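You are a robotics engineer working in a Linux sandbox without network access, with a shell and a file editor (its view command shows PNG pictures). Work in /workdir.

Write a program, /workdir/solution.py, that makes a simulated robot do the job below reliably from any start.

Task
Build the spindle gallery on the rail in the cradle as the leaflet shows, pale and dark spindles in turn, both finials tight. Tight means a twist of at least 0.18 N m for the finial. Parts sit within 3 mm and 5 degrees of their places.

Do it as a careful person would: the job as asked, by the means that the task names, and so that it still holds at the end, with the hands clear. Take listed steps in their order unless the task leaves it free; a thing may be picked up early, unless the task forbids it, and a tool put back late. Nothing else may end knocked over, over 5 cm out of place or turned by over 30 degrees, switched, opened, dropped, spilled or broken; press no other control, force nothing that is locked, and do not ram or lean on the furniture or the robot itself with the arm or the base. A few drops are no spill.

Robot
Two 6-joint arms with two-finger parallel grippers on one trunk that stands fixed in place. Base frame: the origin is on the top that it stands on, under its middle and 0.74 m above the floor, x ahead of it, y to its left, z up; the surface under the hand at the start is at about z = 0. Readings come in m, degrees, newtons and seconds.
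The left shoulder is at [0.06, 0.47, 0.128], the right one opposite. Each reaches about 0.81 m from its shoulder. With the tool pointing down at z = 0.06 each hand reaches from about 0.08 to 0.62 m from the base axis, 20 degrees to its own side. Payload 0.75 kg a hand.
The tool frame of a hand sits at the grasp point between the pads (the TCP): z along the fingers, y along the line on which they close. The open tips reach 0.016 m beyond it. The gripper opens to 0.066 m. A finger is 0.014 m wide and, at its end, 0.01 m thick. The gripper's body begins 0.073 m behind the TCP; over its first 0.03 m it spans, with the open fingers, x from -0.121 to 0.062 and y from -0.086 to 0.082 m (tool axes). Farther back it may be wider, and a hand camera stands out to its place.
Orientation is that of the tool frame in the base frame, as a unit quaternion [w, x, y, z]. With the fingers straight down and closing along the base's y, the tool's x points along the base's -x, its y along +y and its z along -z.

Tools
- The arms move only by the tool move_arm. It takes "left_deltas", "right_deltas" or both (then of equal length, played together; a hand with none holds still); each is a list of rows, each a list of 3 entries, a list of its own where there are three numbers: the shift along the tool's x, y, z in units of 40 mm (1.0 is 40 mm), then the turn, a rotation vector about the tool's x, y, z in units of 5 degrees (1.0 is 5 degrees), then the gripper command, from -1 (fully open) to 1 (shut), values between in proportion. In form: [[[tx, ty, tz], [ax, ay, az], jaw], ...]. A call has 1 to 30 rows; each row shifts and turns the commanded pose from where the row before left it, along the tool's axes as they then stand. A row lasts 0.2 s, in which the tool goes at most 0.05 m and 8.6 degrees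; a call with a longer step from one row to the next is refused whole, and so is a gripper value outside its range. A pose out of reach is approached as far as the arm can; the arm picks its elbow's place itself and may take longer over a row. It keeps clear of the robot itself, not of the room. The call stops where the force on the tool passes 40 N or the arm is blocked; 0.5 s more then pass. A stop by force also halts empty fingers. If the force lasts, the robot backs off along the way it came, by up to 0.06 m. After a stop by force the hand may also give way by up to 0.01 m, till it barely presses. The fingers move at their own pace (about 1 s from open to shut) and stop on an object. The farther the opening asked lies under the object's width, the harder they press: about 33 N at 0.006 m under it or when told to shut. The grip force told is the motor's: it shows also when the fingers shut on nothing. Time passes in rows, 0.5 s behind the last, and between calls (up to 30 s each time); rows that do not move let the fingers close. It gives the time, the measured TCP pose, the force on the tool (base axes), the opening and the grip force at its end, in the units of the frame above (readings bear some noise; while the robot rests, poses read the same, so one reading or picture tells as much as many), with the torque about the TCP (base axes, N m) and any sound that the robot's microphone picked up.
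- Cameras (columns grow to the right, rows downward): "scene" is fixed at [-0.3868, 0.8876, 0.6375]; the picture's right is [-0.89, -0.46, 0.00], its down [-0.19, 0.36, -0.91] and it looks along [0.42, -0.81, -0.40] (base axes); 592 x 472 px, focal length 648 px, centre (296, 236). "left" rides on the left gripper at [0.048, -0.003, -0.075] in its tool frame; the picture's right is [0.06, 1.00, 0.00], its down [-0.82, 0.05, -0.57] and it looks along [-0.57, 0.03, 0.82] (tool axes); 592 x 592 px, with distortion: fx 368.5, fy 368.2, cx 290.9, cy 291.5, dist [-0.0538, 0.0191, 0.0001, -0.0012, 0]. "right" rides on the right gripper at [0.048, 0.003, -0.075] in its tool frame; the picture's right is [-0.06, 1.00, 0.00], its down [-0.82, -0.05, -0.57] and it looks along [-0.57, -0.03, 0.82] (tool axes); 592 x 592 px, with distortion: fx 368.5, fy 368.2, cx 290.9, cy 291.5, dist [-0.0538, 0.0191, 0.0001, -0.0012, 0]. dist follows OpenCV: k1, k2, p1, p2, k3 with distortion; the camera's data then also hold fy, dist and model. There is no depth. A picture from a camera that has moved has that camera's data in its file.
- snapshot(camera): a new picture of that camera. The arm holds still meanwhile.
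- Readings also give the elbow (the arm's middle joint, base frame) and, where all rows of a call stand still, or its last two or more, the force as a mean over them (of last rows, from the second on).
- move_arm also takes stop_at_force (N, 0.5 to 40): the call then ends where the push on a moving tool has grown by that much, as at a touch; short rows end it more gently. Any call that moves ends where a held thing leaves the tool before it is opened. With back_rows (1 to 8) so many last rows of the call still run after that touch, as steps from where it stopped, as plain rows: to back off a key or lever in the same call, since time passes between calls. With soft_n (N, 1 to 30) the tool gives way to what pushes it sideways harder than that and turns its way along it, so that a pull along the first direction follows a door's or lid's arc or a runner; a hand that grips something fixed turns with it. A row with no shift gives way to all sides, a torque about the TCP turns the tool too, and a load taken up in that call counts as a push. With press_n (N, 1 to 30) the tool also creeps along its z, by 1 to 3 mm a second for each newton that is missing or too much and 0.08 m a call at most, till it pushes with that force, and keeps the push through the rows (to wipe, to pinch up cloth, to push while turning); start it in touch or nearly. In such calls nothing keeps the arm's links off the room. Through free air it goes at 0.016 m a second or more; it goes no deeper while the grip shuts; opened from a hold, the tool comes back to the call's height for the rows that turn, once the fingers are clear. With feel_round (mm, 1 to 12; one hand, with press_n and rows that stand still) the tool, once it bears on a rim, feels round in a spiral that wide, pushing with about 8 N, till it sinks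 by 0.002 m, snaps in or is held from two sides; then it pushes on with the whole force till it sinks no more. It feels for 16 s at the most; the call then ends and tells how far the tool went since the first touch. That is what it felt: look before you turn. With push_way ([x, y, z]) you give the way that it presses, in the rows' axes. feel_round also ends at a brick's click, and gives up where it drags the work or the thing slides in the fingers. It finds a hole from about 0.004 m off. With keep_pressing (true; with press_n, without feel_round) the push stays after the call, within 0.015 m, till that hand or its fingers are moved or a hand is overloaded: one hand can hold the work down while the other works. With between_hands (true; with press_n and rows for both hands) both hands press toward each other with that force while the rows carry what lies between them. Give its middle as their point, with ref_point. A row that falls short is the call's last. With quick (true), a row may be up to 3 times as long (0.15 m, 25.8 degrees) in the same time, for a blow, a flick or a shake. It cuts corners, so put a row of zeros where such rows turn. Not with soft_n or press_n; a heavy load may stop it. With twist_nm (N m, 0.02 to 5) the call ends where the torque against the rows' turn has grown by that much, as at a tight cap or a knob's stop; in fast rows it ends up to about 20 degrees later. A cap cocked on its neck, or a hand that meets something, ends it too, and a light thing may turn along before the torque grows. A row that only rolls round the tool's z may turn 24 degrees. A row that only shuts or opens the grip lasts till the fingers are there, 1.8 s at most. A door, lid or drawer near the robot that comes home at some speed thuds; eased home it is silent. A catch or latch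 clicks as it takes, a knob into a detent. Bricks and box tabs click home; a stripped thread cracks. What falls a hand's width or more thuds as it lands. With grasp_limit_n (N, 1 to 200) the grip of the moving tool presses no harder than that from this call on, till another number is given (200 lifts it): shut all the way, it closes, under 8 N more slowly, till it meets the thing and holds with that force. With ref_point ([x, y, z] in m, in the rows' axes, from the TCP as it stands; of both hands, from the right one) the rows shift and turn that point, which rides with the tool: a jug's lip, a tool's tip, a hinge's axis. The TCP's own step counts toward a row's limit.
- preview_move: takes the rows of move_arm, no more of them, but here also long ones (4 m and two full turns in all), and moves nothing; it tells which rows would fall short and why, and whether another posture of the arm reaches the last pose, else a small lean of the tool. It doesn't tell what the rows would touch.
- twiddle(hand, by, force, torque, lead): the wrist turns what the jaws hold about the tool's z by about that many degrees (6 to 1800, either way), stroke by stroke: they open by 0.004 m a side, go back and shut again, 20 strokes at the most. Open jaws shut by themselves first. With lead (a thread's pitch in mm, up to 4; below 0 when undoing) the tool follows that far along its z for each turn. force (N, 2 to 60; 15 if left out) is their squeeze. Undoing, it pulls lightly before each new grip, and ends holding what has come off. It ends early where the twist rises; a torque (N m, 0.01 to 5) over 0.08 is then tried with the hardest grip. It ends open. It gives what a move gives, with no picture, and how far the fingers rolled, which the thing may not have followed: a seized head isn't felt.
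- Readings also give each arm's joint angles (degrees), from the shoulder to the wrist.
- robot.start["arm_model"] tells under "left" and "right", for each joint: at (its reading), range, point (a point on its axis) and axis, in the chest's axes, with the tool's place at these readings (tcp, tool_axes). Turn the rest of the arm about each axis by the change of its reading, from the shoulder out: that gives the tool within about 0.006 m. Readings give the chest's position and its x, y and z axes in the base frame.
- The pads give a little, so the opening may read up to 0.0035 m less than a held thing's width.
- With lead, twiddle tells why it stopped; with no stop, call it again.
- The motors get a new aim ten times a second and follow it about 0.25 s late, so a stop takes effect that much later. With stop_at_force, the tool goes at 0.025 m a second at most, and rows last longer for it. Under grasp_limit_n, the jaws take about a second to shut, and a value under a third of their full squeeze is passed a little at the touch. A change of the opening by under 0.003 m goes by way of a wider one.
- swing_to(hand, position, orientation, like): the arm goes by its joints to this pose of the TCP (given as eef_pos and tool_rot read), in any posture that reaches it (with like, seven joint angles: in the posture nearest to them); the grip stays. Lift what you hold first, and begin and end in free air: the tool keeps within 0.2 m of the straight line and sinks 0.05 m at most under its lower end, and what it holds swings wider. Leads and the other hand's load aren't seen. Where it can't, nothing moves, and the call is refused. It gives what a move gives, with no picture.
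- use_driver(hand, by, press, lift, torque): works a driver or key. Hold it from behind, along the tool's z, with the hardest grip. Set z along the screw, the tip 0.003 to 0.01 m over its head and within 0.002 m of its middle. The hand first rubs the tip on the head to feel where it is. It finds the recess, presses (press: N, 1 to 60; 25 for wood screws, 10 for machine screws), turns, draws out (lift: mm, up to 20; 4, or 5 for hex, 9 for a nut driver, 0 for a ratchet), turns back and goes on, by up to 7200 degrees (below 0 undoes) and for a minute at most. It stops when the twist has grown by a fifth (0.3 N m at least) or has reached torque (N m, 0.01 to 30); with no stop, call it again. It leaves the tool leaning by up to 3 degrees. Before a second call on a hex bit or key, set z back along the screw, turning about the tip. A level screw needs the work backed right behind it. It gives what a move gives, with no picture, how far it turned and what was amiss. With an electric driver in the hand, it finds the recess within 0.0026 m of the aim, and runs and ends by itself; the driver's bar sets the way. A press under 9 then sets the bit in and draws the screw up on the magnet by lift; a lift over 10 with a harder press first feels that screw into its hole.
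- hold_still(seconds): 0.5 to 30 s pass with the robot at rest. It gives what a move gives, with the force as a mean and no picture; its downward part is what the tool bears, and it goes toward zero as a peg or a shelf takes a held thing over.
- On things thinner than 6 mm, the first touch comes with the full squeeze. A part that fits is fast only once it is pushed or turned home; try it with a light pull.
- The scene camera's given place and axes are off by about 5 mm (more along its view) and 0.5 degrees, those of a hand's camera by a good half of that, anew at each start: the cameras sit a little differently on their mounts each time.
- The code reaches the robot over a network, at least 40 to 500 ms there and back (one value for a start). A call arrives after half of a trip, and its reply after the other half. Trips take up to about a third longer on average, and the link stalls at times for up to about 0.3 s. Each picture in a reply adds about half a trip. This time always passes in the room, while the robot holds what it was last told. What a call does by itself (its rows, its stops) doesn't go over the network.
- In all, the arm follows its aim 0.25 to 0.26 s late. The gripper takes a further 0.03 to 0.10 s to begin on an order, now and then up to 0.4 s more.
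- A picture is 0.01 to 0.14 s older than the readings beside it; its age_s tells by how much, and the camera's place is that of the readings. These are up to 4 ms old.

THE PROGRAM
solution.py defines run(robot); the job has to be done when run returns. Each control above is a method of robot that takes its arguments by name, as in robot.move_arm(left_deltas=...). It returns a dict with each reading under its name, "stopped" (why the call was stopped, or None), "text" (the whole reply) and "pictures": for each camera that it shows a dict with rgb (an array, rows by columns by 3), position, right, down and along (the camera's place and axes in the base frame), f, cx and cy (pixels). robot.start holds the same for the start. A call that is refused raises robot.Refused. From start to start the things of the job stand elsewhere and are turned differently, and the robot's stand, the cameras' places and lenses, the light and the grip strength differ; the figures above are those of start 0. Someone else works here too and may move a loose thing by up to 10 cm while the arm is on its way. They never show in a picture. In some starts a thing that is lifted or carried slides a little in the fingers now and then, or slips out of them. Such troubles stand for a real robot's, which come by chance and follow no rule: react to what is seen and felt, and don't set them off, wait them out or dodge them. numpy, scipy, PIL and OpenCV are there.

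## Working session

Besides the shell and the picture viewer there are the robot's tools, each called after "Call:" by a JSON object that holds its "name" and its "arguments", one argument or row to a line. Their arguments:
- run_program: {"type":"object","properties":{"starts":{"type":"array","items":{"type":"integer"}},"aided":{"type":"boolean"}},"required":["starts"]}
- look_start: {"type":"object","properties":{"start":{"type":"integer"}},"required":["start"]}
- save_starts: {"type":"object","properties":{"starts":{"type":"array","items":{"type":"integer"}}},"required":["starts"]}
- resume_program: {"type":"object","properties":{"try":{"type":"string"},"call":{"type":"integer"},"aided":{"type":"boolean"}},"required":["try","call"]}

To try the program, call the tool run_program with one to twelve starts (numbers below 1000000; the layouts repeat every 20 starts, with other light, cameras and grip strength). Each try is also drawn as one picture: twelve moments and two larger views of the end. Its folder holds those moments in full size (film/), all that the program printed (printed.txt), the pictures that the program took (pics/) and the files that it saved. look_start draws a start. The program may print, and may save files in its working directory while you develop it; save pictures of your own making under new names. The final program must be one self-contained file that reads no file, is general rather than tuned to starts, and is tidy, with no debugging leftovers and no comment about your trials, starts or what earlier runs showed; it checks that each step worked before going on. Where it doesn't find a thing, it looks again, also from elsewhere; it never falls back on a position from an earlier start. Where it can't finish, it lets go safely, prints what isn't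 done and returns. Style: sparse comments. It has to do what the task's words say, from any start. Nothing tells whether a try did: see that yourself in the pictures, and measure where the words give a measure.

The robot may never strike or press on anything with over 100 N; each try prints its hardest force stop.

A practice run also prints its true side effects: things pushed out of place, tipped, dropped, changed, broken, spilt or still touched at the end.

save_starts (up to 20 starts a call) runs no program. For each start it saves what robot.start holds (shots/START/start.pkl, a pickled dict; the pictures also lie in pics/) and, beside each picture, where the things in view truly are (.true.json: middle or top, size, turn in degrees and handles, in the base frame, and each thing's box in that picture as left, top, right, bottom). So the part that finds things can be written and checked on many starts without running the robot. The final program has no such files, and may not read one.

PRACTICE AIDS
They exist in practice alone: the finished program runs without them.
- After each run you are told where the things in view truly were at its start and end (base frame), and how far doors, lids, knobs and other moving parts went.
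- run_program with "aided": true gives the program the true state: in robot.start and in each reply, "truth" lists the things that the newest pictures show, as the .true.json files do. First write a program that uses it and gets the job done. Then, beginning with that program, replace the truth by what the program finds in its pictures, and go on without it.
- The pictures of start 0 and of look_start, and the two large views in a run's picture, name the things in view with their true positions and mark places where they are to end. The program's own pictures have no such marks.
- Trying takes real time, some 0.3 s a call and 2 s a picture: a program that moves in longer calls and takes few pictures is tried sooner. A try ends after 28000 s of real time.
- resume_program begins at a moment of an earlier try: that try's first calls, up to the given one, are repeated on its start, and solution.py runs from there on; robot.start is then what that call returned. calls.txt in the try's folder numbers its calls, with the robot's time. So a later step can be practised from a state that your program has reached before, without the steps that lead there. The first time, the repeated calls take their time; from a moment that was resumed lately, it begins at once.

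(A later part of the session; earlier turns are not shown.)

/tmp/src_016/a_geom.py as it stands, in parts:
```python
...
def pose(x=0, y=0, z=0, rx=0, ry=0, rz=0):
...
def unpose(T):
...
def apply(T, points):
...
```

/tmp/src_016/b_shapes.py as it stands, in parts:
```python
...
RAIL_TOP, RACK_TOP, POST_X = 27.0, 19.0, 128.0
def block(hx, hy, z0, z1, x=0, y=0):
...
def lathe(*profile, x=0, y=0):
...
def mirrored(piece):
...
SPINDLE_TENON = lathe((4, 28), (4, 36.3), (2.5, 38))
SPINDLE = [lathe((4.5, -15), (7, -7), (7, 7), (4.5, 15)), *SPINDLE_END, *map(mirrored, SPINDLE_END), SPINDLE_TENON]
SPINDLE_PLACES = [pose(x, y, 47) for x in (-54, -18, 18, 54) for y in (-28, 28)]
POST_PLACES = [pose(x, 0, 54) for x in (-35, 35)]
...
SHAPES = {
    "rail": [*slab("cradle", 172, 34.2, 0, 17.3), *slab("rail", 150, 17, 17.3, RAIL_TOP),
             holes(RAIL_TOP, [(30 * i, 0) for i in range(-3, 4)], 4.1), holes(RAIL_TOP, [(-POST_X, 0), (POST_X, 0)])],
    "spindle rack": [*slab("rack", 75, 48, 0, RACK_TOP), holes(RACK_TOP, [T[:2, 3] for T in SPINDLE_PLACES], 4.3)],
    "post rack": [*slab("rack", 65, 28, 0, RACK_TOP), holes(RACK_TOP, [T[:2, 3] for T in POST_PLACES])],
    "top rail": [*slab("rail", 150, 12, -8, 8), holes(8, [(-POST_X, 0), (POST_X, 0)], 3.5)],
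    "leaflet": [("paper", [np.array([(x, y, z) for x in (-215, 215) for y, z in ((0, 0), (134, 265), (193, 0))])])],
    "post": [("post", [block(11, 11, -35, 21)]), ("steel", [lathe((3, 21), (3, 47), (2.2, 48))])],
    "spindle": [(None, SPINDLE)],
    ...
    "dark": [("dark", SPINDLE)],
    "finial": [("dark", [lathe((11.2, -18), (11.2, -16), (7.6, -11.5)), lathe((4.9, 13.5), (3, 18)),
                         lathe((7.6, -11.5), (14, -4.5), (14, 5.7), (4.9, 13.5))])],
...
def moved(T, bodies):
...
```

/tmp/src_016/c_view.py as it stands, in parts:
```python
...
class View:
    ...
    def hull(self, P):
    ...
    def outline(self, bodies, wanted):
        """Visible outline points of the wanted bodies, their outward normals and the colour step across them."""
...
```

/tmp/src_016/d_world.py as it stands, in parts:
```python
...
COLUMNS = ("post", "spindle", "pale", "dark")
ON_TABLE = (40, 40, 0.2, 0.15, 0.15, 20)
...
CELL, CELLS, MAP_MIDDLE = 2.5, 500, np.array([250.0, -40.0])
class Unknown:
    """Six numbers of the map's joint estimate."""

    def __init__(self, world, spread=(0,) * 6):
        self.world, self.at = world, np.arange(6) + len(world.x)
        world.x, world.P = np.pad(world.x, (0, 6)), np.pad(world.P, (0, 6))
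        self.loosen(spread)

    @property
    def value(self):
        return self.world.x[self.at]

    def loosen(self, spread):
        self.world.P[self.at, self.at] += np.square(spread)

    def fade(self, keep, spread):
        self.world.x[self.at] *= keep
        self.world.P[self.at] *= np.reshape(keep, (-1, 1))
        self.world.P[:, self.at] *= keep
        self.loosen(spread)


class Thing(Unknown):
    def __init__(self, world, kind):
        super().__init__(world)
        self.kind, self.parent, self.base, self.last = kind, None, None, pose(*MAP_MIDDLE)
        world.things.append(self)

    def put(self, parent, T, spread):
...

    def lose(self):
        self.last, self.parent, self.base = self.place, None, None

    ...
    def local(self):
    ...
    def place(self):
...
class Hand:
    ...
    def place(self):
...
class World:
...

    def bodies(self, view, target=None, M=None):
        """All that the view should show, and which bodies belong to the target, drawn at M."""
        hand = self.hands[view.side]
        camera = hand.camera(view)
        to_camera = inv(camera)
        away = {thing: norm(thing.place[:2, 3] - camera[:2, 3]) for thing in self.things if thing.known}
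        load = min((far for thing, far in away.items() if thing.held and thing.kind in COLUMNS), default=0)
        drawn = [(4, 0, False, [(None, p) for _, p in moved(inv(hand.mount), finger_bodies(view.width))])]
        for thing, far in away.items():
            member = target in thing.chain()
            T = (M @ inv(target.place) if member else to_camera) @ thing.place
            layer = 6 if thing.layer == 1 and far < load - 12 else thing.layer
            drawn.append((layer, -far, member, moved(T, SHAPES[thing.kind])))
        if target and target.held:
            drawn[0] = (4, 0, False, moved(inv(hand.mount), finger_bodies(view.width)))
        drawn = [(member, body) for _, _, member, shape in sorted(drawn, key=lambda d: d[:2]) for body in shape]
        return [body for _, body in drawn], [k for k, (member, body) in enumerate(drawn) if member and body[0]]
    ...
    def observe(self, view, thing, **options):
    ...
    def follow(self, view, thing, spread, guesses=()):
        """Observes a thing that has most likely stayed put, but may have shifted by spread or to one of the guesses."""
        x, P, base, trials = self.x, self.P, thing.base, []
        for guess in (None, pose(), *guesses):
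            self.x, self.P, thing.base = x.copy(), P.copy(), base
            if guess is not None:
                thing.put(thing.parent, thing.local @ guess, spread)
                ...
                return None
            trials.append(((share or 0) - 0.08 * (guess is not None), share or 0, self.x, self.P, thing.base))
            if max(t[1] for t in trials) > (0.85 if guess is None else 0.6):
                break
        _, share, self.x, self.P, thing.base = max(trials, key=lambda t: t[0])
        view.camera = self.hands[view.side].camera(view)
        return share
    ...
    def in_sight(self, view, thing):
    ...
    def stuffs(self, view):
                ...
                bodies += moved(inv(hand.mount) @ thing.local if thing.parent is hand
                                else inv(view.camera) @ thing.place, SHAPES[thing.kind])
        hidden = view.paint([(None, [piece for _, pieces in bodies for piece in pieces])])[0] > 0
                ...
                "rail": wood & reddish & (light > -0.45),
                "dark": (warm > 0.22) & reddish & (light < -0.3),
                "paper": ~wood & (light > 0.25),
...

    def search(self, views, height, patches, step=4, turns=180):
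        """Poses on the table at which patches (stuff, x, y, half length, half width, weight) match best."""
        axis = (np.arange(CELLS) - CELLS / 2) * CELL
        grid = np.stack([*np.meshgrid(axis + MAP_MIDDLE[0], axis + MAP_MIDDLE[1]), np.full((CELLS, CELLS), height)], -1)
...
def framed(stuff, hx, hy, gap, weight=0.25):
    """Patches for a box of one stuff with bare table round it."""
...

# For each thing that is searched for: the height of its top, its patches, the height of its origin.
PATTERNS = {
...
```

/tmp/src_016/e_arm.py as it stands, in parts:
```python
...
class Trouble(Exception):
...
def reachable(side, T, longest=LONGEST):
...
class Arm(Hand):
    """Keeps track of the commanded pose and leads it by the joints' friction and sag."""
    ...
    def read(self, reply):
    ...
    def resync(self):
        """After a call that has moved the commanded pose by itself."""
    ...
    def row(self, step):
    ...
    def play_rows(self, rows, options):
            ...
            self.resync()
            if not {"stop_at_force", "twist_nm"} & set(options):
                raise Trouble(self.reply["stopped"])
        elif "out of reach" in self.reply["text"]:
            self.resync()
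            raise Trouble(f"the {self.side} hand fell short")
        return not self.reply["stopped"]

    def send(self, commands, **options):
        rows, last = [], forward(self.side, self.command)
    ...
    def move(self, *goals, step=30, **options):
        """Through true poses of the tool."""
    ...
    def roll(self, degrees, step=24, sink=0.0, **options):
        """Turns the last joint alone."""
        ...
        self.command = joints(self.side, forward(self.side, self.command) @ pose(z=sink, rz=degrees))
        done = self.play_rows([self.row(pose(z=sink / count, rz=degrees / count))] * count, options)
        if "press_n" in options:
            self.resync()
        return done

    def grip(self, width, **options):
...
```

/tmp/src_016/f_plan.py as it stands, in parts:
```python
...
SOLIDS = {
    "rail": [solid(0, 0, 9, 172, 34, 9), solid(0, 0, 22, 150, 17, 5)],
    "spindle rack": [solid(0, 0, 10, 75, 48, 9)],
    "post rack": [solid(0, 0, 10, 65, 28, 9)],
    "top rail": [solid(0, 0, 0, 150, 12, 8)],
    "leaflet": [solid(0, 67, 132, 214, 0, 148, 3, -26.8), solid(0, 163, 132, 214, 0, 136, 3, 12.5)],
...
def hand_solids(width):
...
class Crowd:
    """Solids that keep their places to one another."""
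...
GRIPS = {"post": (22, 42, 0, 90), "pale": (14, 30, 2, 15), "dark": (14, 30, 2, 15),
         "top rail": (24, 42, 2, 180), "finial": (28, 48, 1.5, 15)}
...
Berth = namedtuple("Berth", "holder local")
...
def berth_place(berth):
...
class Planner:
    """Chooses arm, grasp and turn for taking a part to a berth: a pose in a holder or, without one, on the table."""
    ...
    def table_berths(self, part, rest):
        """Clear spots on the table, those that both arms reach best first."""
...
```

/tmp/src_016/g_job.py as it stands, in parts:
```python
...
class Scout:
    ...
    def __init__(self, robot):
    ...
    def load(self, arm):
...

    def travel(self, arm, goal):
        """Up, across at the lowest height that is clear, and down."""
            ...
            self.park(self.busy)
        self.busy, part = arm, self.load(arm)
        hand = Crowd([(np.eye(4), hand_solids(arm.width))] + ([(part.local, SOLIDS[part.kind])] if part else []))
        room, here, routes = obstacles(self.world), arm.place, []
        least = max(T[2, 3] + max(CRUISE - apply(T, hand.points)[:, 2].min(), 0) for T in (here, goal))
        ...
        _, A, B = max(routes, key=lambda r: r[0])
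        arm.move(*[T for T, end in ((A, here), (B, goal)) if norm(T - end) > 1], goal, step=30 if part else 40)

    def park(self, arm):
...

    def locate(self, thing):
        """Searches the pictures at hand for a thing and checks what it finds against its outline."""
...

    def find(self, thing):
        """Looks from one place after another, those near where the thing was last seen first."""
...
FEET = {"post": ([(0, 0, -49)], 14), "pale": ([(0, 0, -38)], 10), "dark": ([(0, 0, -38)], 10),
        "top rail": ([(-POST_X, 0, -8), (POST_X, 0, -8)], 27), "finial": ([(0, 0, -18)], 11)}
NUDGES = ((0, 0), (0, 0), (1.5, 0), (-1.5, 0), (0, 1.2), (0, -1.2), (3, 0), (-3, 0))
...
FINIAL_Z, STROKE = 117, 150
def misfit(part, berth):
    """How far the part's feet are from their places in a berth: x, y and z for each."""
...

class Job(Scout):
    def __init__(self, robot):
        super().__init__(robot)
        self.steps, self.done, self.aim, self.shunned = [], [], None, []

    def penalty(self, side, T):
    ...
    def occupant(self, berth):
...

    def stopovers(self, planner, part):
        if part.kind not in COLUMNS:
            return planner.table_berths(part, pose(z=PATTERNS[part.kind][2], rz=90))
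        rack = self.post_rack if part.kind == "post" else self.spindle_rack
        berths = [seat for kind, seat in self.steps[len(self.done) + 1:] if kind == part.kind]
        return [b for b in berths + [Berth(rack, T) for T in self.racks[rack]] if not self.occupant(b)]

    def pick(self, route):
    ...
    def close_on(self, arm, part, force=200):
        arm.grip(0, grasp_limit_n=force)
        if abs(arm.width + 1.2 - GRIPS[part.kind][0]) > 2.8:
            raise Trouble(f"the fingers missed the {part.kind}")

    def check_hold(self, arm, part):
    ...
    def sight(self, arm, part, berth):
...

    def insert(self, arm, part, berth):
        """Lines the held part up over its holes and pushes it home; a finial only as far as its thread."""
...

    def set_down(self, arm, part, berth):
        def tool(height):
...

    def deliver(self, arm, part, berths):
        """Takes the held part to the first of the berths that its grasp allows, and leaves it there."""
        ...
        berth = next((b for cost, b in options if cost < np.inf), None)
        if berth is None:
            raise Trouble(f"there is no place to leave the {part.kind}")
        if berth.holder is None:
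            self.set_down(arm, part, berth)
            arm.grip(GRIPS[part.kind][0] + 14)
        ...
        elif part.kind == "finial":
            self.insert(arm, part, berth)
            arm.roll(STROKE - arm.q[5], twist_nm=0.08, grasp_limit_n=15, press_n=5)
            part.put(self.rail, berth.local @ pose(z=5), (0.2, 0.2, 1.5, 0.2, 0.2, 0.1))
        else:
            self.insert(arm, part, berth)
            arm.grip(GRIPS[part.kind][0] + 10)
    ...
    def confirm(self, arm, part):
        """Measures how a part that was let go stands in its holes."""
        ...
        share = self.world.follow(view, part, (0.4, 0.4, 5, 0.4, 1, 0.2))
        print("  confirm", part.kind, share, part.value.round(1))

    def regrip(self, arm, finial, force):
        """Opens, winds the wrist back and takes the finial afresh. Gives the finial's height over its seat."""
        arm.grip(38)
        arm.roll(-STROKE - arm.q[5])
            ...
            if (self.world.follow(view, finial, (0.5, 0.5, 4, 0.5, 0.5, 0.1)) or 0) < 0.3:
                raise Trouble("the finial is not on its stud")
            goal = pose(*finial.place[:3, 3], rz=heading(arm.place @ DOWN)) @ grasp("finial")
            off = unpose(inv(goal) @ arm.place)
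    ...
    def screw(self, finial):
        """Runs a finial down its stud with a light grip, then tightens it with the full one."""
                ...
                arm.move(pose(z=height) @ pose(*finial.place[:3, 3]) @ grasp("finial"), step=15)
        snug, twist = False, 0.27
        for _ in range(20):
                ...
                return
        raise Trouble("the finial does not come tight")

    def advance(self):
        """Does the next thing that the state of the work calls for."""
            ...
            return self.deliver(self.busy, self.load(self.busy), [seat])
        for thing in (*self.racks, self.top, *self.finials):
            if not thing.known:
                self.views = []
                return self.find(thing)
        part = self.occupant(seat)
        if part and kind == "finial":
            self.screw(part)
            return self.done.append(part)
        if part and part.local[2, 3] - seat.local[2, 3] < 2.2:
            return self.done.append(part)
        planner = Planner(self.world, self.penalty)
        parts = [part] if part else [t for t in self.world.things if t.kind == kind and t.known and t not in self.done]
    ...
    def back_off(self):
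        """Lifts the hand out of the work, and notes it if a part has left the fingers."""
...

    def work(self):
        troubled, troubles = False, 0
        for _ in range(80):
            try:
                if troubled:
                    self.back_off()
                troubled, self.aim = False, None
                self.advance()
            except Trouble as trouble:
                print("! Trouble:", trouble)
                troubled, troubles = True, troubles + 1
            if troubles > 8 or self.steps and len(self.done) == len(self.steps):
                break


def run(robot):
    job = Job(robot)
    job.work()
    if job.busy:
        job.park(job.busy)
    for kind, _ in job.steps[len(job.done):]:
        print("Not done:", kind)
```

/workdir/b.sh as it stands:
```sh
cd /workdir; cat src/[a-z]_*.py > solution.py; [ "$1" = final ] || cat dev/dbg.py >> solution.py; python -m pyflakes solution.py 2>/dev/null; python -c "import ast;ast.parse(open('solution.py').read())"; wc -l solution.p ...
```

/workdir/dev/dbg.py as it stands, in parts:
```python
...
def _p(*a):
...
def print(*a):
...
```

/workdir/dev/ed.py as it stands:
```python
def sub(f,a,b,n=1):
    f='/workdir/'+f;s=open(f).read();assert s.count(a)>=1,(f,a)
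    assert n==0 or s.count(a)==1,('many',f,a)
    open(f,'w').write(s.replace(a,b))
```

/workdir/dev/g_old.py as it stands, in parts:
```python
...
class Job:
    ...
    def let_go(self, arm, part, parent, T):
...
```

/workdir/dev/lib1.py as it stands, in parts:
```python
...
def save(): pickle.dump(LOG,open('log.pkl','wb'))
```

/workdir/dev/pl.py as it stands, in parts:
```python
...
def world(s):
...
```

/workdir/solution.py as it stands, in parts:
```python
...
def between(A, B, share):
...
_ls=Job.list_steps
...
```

View /tmp/a.png

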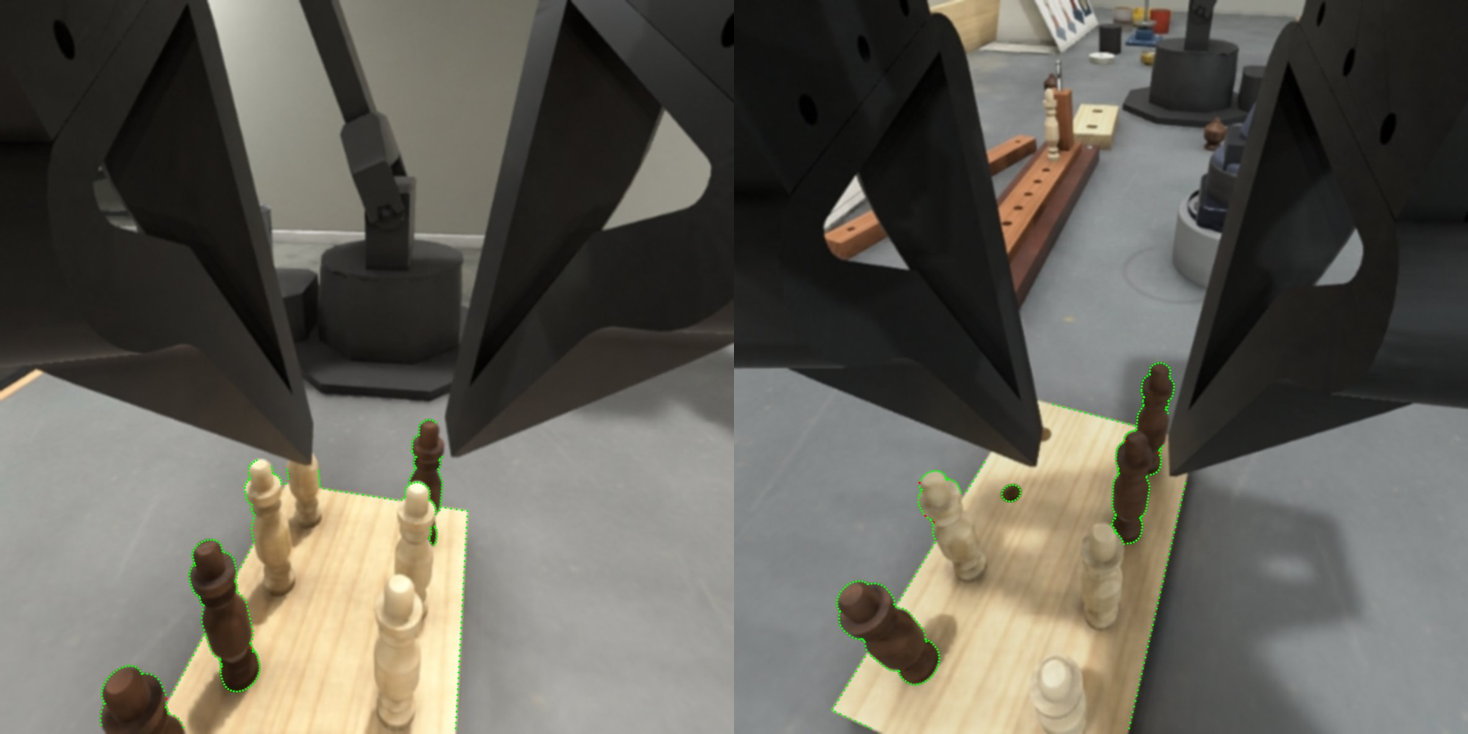

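```bash
cd /workdir && python - <<'E'
exec(open('dev/ed.py').read())
sub('src/e_arm.py','''            if not {"stop_at_force", "twist_nm"} & set(options):
''','''            if "left the tool" in self.reply["stopped"] or not {"stop_at_force", "twist_nm"} & set(options):
''')
sub('src/e_arm.py','''        done = self.play_rows([self.row(pose(z=sink / count, rz=degrees / count))] * count, options)
        if "press_n" in options:
            self.resync()
        return done
''','''        return self.play_rows([self.row(pose(z=sink / count, rz=degrees / count))] * count, options)

    def press(self, force):
        """Creeps straight down till the tool bears on its work with that force."""
        self.play_rows([self.row(pose())] * 8, {"press_n": force, "push_way": (-self.place[2, :3]).tolist()})
''')
sub('src/e_arm.py','''            raise Trouble(f"the {self.side} hand fell short")
''','''            raise Trouble(f"the {self.side} hand fell short")
        elif "press_n" in options:
            self.resync()
''')
s=open('src/g_job.py').read()
a=s.index('    def insert(self'); b=s.index('    def set_down(self')
s=s[:a]+'''    def line_up(self, arm, part, berth, nudge, heights):
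        for height in heights:
            arm.move(carrier(part, berth, *nudge, height), step=10)
            off = self.sight(arm, part, berth)
            print("  hover", off.round(1).tolist())
            if height < heights[0] and norm(off[:, :2] - nudge, axis=1).max() < 0.9:
                break

    def push(self, arm, part, berth, nudge, height, enough):
        """Lowers the held part till it meets something. Gives how high its feet then are over their seats."""
        arrived = arm.move(carrier(part, berth, *nudge, height), step=1.5, stop_at_force=14)
        off = self.sight(arm, part, berth)
        print("  pushed", off.round(1).tolist(), arrived)
        if off[:, 2].max() > enough and (height < 0 or not arrived):  # the joints' friction alone can end a guarded move
            arm.press(5)
            off = self.sight(arm, part, berth)
            print("  pressed", off.round(1).tolist())
        return off[:, 2].max()

    def insert(self, arm, part, berth):
        """Lines the held part up over its holes and pushes it in; a finial only as far as its thread."""
        depth = FEET[part.kind][1]
        aim, enough = {"top rail": (depth - 8, depth - 3), "finial": (-4, 7)}.get(part.kind, (-4, 1.2))
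        self.aim = arm.side, carrier(part, berth)
        self.travel(arm, carrier(part, berth, z=depth + 22))
        for nudge in NUDGES:
            self.sight(arm, part, berth)
            for y in (35, -35) if part is self.top else ():  # it hides the gallery from straight above
                arm.move(carrier(part, berth, 0, y, depth + 18), step=15)
                self.sight(arm, part, berth)
            self.line_up(arm, part, berth, nudge, depth + np.array([10, 5, 4, 4, 4]))
            height = self.push(arm, part, berth, nudge, aim, enough)
            if height < depth - 3:
                return
            print("! retry", part.kind, height.round(1))
            arm.move(pose(z=max(depth + 18 - height, 12)) @ arm.place, step=8)
        raise Trouble(f"the {part.kind} does not go into its seat")

    def lower_on_tenons(self, arm, part, berth):
        """Brings the top rail, which is on the studs, down over the ends of the spindles."""
        for nudge in NUDGES:
            off = misfit(part, berth)
            if off[:, 2].max() < 12 or norm(off[:, :2] - nudge, axis=1).max() > 1.5:
                self.line_up(arm, part, berth, nudge, (18, 15))
            if self.push(arm, part, berth, nudge, -4, 1.2) < 7:
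                return
            print("! tenons")
        raise Trouble("the top rail does not go over the spindles")

'''+s[b:]
s=s.replace('''class Job(Scout):''','''def carrier(part, berth, x=0, y=0, z=0):
    """The pose of the tool that holds the part at that offset from a berth."""
    return berth_place(berth) @ pose(x, y, z) @ inv(part.local)


class Job(Scout):''')
a=s.index('        snug, twist = False, 0.27'); b=s.index('        raise Trouble("the finial does not come tight")')
s=s[:a]+'''        snug, strokes = False, 0
        for _ in range(24):
            height = self.regrip(arm, finial, 200 if snug else 15)
            if not (snug and height < 1.5):
                feed = {"press_n": 5} if height > 4 else {"sink": 0.8}
                snug = not arm.roll(STROKE - arm.q[5], twist_nm=0.08, grasp_limit_n=15, **feed)
            elif arm.roll(49, step=5, twist_nm=max(0.25 - 0.02 * strokes, 0.19)):  # slipping pads creep off in long strokes
                strokes += 1
            else:
                print("  tight", arm.reply[arm.side + "_ft_torque"], arm.q[5].round(1), arm.reply["stopped"][:150])
                arm.press(5)
                arm.grip(48)
                arm.move(pose(z=45) @ arm.place, step=15)
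                self.confirm(arm, finial)
                return self.tight.add(finial)
'''+s[b:]
open('src/g_job.py','w').write(s)
G='src/g_job.py'
sub(G,'''        self.steps, self.done, self.aim, self.shunned = [], [], None, []
''','''        self.steps, self.tight, self.aim, self.shunned = [], set(), None, []

    @property
    def done(self):
        """The parts of the first steps, as far as these are finished."""
        parts = []
        for kind, seat in self.steps:
            part = self.occupant(seat)
            if not part or misfit(part, seat)[:, 2].max() > 2.2 or kind == "finial" and part not in self.tight:
                break
            parts.append(part)
        return parts
''')
sub(G,'''        if part.kind not in COLUMNS:
            return planner.table_berths(part, pose(z=PATTERNS[part.kind][2], rz=90))
''','''        if part.kind not in COLUMNS:
            return planner.table_berths(part, PATTERNS[part.kind].rests[0] @ pose(rz=90))
''')
sub(G,'''        if berth is None:
            raise Trouble(f"there is no place to leave the {part.kind}")
        if berth.holder is None:
''','''        if berth is None:
            self.let_go(arm, part)
        elif berth.holder is None:
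''')
sub(G,'''            self.insert(arm, part, berth)
            arm.grip(GRIPS[part.kind][0] + 10)
''','''            self.insert(arm, part, berth)
            if part is self.top:
                self.lower_on_tenons(arm, part, berth)
            arm.grip(GRIPS[part.kind][0] + 10)
''')
sub(G,'''        print("  confirm", part.kind, share, part.value.round(1))
''','''        print("  confirm", part.kind, share, part.value.round(1))
        if share is not None and share < 0.3:
            part.lose()
            raise Trouble(f"the {part.kind} does not stand where it was left")
''')
sub(G,'''                raise Trouble("the finial is not on its stud")
''','''                finial.lose()
                raise Trouble("the finial is not on its stud")
''')
sub(G,'''        if abs(arm.width + 1.2 - GRIPS[part.kind][0]) > 2.8:
''','''        if abs(arm.width + 1.2 - GRIPS[part.kind][0]) > 2.8:
            part.lose()
''')
sub(G,'''    def deliver(self''','''    def let_go(self, arm, part):
        """Lays the held part on a clear spot of the table, however it sits in the fingers."""
        lowest = apply(arm.place, self.hull(arm).points)[:, 2].min()
        rest = pose(*-part.place[:2, 3], 5 - lowest) @ part.place
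        tools = [berth.local @ inv(part.local) for berth in Planner(self.world, self.penalty).table_berths(part, rest)]
        goal = next((T for T in tools if reachable(arm.side, T)), None)
        if goal is None:
            raise Trouble(f"there is no place to leave the {part.kind}")
        self.travel(arm, pose(z=25) @ goal)
        arm.move(pose(z=-12) @ goal, step=1.5, stop_at_force=12)
        arm.grip(GRIPS[part.kind][1])
        part.lose()
        arm.move(pose(z=60) @ arm.place, step=15)

    def deliver(self''')
sub(G,'''        self.busy, part = arm, self.load(arm)
        hand = Crowd([(np.eye(4), hand_solids(arm.width))] + ([(part.local, SOLIDS[part.kind])] if part else []))
''','''        self.busy, hand = arm, self.hull(arm)
''')
sub(G,'''step=30 if part else 40)''','''step=30 if self.load(arm) else 40)''')
sub(G,'''    def travel(self''','''    def hull(self, arm):
        part = self.load(arm)
        return Crowd([(np.eye(4), hand_solids(arm.width))] + ([(part.local, SOLIDS[part.kind])] if part else []))

    def travel(self''')
sub(G,'''        for thing in (*self.racks, self.top, *self.finials):
            if not thing.known:
                self.views = []
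                return self.find(thing)
        part = self.occupant(seat)
        if part and kind == "finial":
            self.screw(part)
            return self.done.append(part)
        if part and part.local[2, 3] - seat.local[2, 3] < 2.2:
            return self.done.append(part)
''','''        for thing in (*self.racks, self.top, *self.finials, *self.posts, *self.spindles):
            if not thing.known:
                self.views = []
                return self.find(thing)
        part = self.occupant(seat)
        if part and kind == "finial":
            return self.screw(part)
''')
s=open(G).read()
a=s.index('    def work(self')
s=s[:a]+'''    def work(self):
        troubled, troubles, furthest = False, 0, 0
        for _ in range(100):
            try:
                if troubled:
                    self.back_off()
                troubled, self.aim = False, None
                self.advance()
            except Trouble as trouble:
                print("! Trouble:", trouble)
                troubled, troubles = True, troubles + 1
            if len(self.done) > furthest:
                troubles, furthest = 0, len(self.done)
            if troubles > 6 or self.steps and len(self.done) == len(self.steps):
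                break

    def leave(self):
        """Ends with the hands empty and clear of the work."""
        for _ in range(3):
            try:
                arm = self.busy
                if arm and self.load(arm) and not arm.empty:
                    self.let_go(arm, self.load(arm))
                return arm and self.park(arm)
            except Trouble as trouble:
                print("! Trouble:", trouble)


def run(robot):
    job = Job(robot)
    job.work()
    job.leave()
    if not job.steps:
        print("Not done: the parts were not all found, so nothing was built")
    for kind, _ in job.steps[len(job.done):]:
        print("Not done:", kind)
'''
a=s.index('    def locate(self'); b=s.index('    def find(self')
s=s[:a]+'''    def vacancies(self, part):
        """The berths in which a lost part may stand."""
        return []

    def guesses(self, thing):
        """Where a thing may be, as (holder, pose, spread)."""
        for berth in sorted(self.vacancies(thing), key=lambda b: norm(berth_place(b)[:2, 3] - thing.last[:2, 3]))[:3]:
            yield *berth, (0.2, 0.2, 2, 0.3, 0.3, 0.3)
        pattern = PATTERNS[thing.kind]
        for score, T in self.world.search(self.views, pattern):
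            if pattern.turns == 180 and T[:2, 0] @ thing.last[:2, 0] < 0:
                T = T @ pose(rz=180)
            for rest in pattern.rests if score > 0.5 else ():
                yield None, T @ rest, ON_TABLE

    def locate(self, thing):
        """Searches the pictures at hand for a thing and checks each guess against its outline."""
        before, best = self.world.save(), (0.6, None)
        for guess in self.guesses(thing):
            thing.put(*guess)
            if thing is self.leaflet:
                return True
            shares = [0]
            for view in sorted(self.views, key=lambda v: -self.world.in_sight(v, thing))[:2]:
                self.arms[view.side].advance(view.q)
                shares.append(self.world.observe(view, thing, least=0.6, widest=10) or 0)
                if shares[-1] >= 0.6:
                    break
            print("  guess", thing.kind, unpose(thing.place).round(), np.round(shares, 2))
            best = max(best, (shares[-1], self.world.save()), key=lambda b: b[0])
            self.world.restore(before)
            if best[0] > 0.88:
                break
        if best[1]:
            self.world.restore(best[1])
        return thing.known

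'''+s[b:]
open(G,'w').write(s)
sub(G,'''    def stopovers(self''','''    def vacancies(self, part):
        holes = [Berth(rack, T) for rack, places in self.racks.items() for T in places
                 if part.kind in COLUMNS and (rack is self.post_rack) == (part.kind == "post")]
        seats = [seat for kind, seat in self.steps if kind == part.kind]
        return [berth for berth in seats + holes if not self.occupant(berth)]

    def stopovers(self''')
sub(G,'''        rack = self.post_rack if part.kind == "post" else self.spindle_rack
        berths = [seat for kind, seat in self.steps[len(self.done) + 1:] if kind == part.kind]
        return [b for b in berths + [Berth(rack, T) for T in self.racks[rack]] if not self.occupant(b)]
''','''        return [berth for berth in self.vacancies(part) if berth is not self.steps[len(self.done)][1]]
''')
W='src/d_world.py'
sub(W,'''    def bodies(self, view''','''    def save(self):
        return self.x.copy(), self.P.copy(), [(t.parent, t.base) for t in self.things]

    def restore(self, saved):
        self.x, self.P = saved[0].copy(), saved[1].copy()
        for thing, (parent, base) in zip(self.things, saved[2]):
            thing.parent, thing.base = parent, base

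    def bodies(self, view''')
sub(W,'''        x, P, base, trials = self.x, self.P, thing.base, []
        for guess in (None, pose(), *guesses):
            self.x, self.P, thing.base = x.copy(), P.copy(), base
''','''        before, trials = self.save(), []
        for guess in (None, pose(), *guesses):
            self.restore(before)
''')
sub(W,'''share or 0, self.x, self.P, thing.base))''','''share or 0, self.save()))''')
sub(W,'''        _, share, self.x, self.P, thing.base = max(trials, key=lambda t: t[0])
''','''        _, share, saved = max(trials, key=lambda t: t[0])
        self.restore(saved)
''')
sub(W,'''    def lose(self):''','''    def loosen(self, spread):
        """For a thing on the table, the spread is along the table's axes."""
        R = np.kron(np.eye(2), self.base[:3, :3] if self.base is not None and not self.parent else np.eye(3))
        self.world.P[np.ix_(self.at, self.at)] += R.T * np.square(spread) @ R

    def lose(self):''')
sub(W,'''        super().__init__(world)
        self.kind, self.parent, self.base, self.last = kind, None, None, pose(*MAP_MIDDLE)
''','''        self.kind, self.parent, self.base, self.last = kind, None, None, pose(*MAP_MIDDLE)
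        super().__init__(world)
''')
sub(W,'''    def search(self, views, height, patches, step=4, turns=180):
        """Poses on the table at which patches (stuff, x, y, half length, half width, weight) match best."""
''','''    def search(self, views, pattern, step=4):
        """The poses on the table at which a pattern matches best, with their scores."""
        height, patches, turns, _ = pattern
''')
s=open(W).read()
a=s.index('# For each thing that is searched for')
s=s[:a]+'''# How a thing looks from above: the height of its top, patches (stuff, x, y, half length, half width, weight), the turn
# after which these repeat, and the poses in which it may rest there.
Pattern = namedtuple("Pattern", "height patches turns rests")
PATTERNS = {
    "rail": Pattern(RAIL_TOP, framed("rail", 150, 16, 36, 0.1), 180, [pose()]),
    "spindle rack": Pattern(RACK_TOP, framed("rack", 74, 47, 14), 180, [pose()]),
    "post rack": Pattern(RACK_TOP, framed("rack", 64, 27, 14), 180, [pose()]),
    "top rail": Pattern(16, framed("rail", 149, 11, 12), 180, [pose(z=8)]),
    "finial": Pattern(18, framed("dark", 8, 8, 20), 1,
                      [pose(z=18)] + [pose(z=14, rz=yaw) @ pose(ry=90) for yaw in range(0, 360, 45)]),
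    "pale": Pattern(8, framed("rack", 32, 3, 13, 0.1), 180, [pose(z=7, ry=90)]),
    "dark": Pattern(8, framed("dark", 32, 3, 13, 0.1), 180, [pose(z=7, ry=90)]),
    "post": Pattern(18, framed("reddish", 28, 9, 13, 0.1), 180, [pose(11, 0, 11, ry=90), pose(-11, 0, 11, ry=-90)]),
    "leaflet": Pattern(0, [("paper", 0, 14, 208, 12, 1), ("bare", 0, -9, 208, 7, 0.5),
                           ("bare", -225, 6, 12, 8, 0.2), ("bare", 225, 6, 12, 8, 0.2)], 360, [pose()]),
}


'''
s=s.replace('''                "dark": (warm''','''                "reddish": wood & reddish,
                "dark": (warm''')
s=s.replace('''moved(T, SHAPES[thing.kind])))
        if target''','''moved(T, thing.shape)))
        if target''')
s=s.replace('''    @property
    def layer(self):''','''    @property
    def shape(self):
        return SHAPES.get("lying " + self.kind if self.parent is None else self.kind) or SHAPES[self.kind]

    @property
    def layer(self):''')
s=s.replace("@ thing.place, SHAPES[thing.kind])","@ thing.place, thing.shape)")
open(W,'w').write(s)
sub('src/b_shapes.py','''    "finial": [("dark",''','''    "lying post": [("post", [block(11, 11, -35, 21), block(6, 6, -49, -35)]), ("steel", [STUD])],
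    "lying pale": [("pale", [*SPINDLE, mirrored(SPINDLE_TENON)])],
    "lying dark": [("dark", [*SPINDLE, mirrored(SPINDLE_TENON)])],
    "finial": [("dark",''')
sub('src/b_shapes.py','''("steel", [lathe((3, 21), (3, 47), (2.2, 48))])],''','''("steel", [STUD])],''')
sub('src/b_shapes.py','''SPINDLE_PLACES =''','''STUD = lathe((3, 21), (3, 47), (2.2, 48))
SPINDLE_PLACES =''')
E
cat >> dev/dbg.py <<'E'
_press=Arm.press
def press(self,f):
    z=self.place[:3,3];_press(self,f);_p('   press',(self.place[:3,3]-z).round(1),'F',self.reply[self.side+'_ft_force'],self.reply['stopped'],self.reply['text'][:0])
Arm.press=press
_pr=Arm.play_rows
_seen=set()
def play_rows(self,rows,o):
    r=_pr(self,rows,o);k=(tuple(o),r)
    if o and k not in _seen: _seen.add(k);_p('TEXT',o,self.reply['text'][:420].replace('\n',' / '))
    return r
Arm.play_rows=play_rows
E
sh b.sh; grep -n "PATTERNS\|search(" dev/*.py | grep -v g_old
```

```text
1613 solution.py
dev/ba.py:18:        g,sc=shift_search(v,M,rail(inv(M)[:3,3]),mask,50)
dev/pl.py:29:            return pl.table_berths(part,pose(z=PATTERNS[k][2],rz=90))
dev/prev.py:6:    m=re.search(r'\(row (\d+): ([^;]*)',t)
dev/v1.py:58:def shift_search(v,M,E,mask,R):
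```

```bash
cd /workdir && python - <<'E'
exec(open('dev/ed.py').read())
G='src/g_job.py'
sub(G,'''                 if part.kind in COLUMNS and (rack is''','''                 if part.kind in COLUMNS and rack.known and (rack is''')
sub('dev/pl.py','pose(z=PATTERNS[k][2],rz=90)','PATTERNS[k].rests[0]@pose(rz=90)')
E
cat > dev/fault.py <<'E'

# ---- practice only: the debug build lets go of one part itself, to rehearse picking it up again
import random
KINDS=__KINDS__
FAULT=[random.Random(os.urandom(8)).choice(KINDS)]
def list_steps(self):
    _ls(self);k=FAULT[0][0];print('! FAULT',FAULT,os.getcwd())
    self.steps=[s for s in self.steps if s[0]=='post' and k=='finial'][:1]+[s for s in self.steps if s[0]==k][:1]
Job.list_steps=list_steps
_del=Job.deliver
def deliver(self,arm,part,berths):
    if FAULT and FAULT[0][0]==part.kind:
        _,phase=FAULT.pop()
        T=arm.place;goal=pose(z=50)@carrier(part,berths[0]);goal[:3,:3]=T[:3,:3]
        if phase=='high': arm.move(pose(z=40)@T)
        if phase=='mid':
            M=between(T,goal,0.5);M[2,3]=175;self.travel(arm,M)
        if phase=='hover':
            b=Planner(self.world,self.penalty).leave(arm.side,part,inv(part.local),berths[0])[1]
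            self.travel(arm,carrier(part,b,z=FEET[part.kind][1]+22))
        arm.grip(arm.width+8);arm.grip(0)
        print('! let go at',part.place[:3,3].round())
        raise Trouble('rehearsal')
    _del(self,arm,part,berths)
Job.deliver=deliver
E
cat > f.sh <<'E'
cd /workdir; sh b.sh; sed "s/__KINDS__/$1/" dev/fault.py >> solution.py; python -m pyflakes solution.py
E
sh f.sh "[(k,p) for k in ('pale','pale','dark','post','finial') for p in ('low','high','mid','hover')]"; tail -5 solution.py
```

```text
1613 solution.py
        arm.grip(arm.width+8);arm.grip(0)
        print('! let go at',part.place[:3,3].round())
        raise Trouble('rehearsal')
    _del(self,arm,part,berths)
Job.deliver=deliver
python3.13: No module named pyflakes
```

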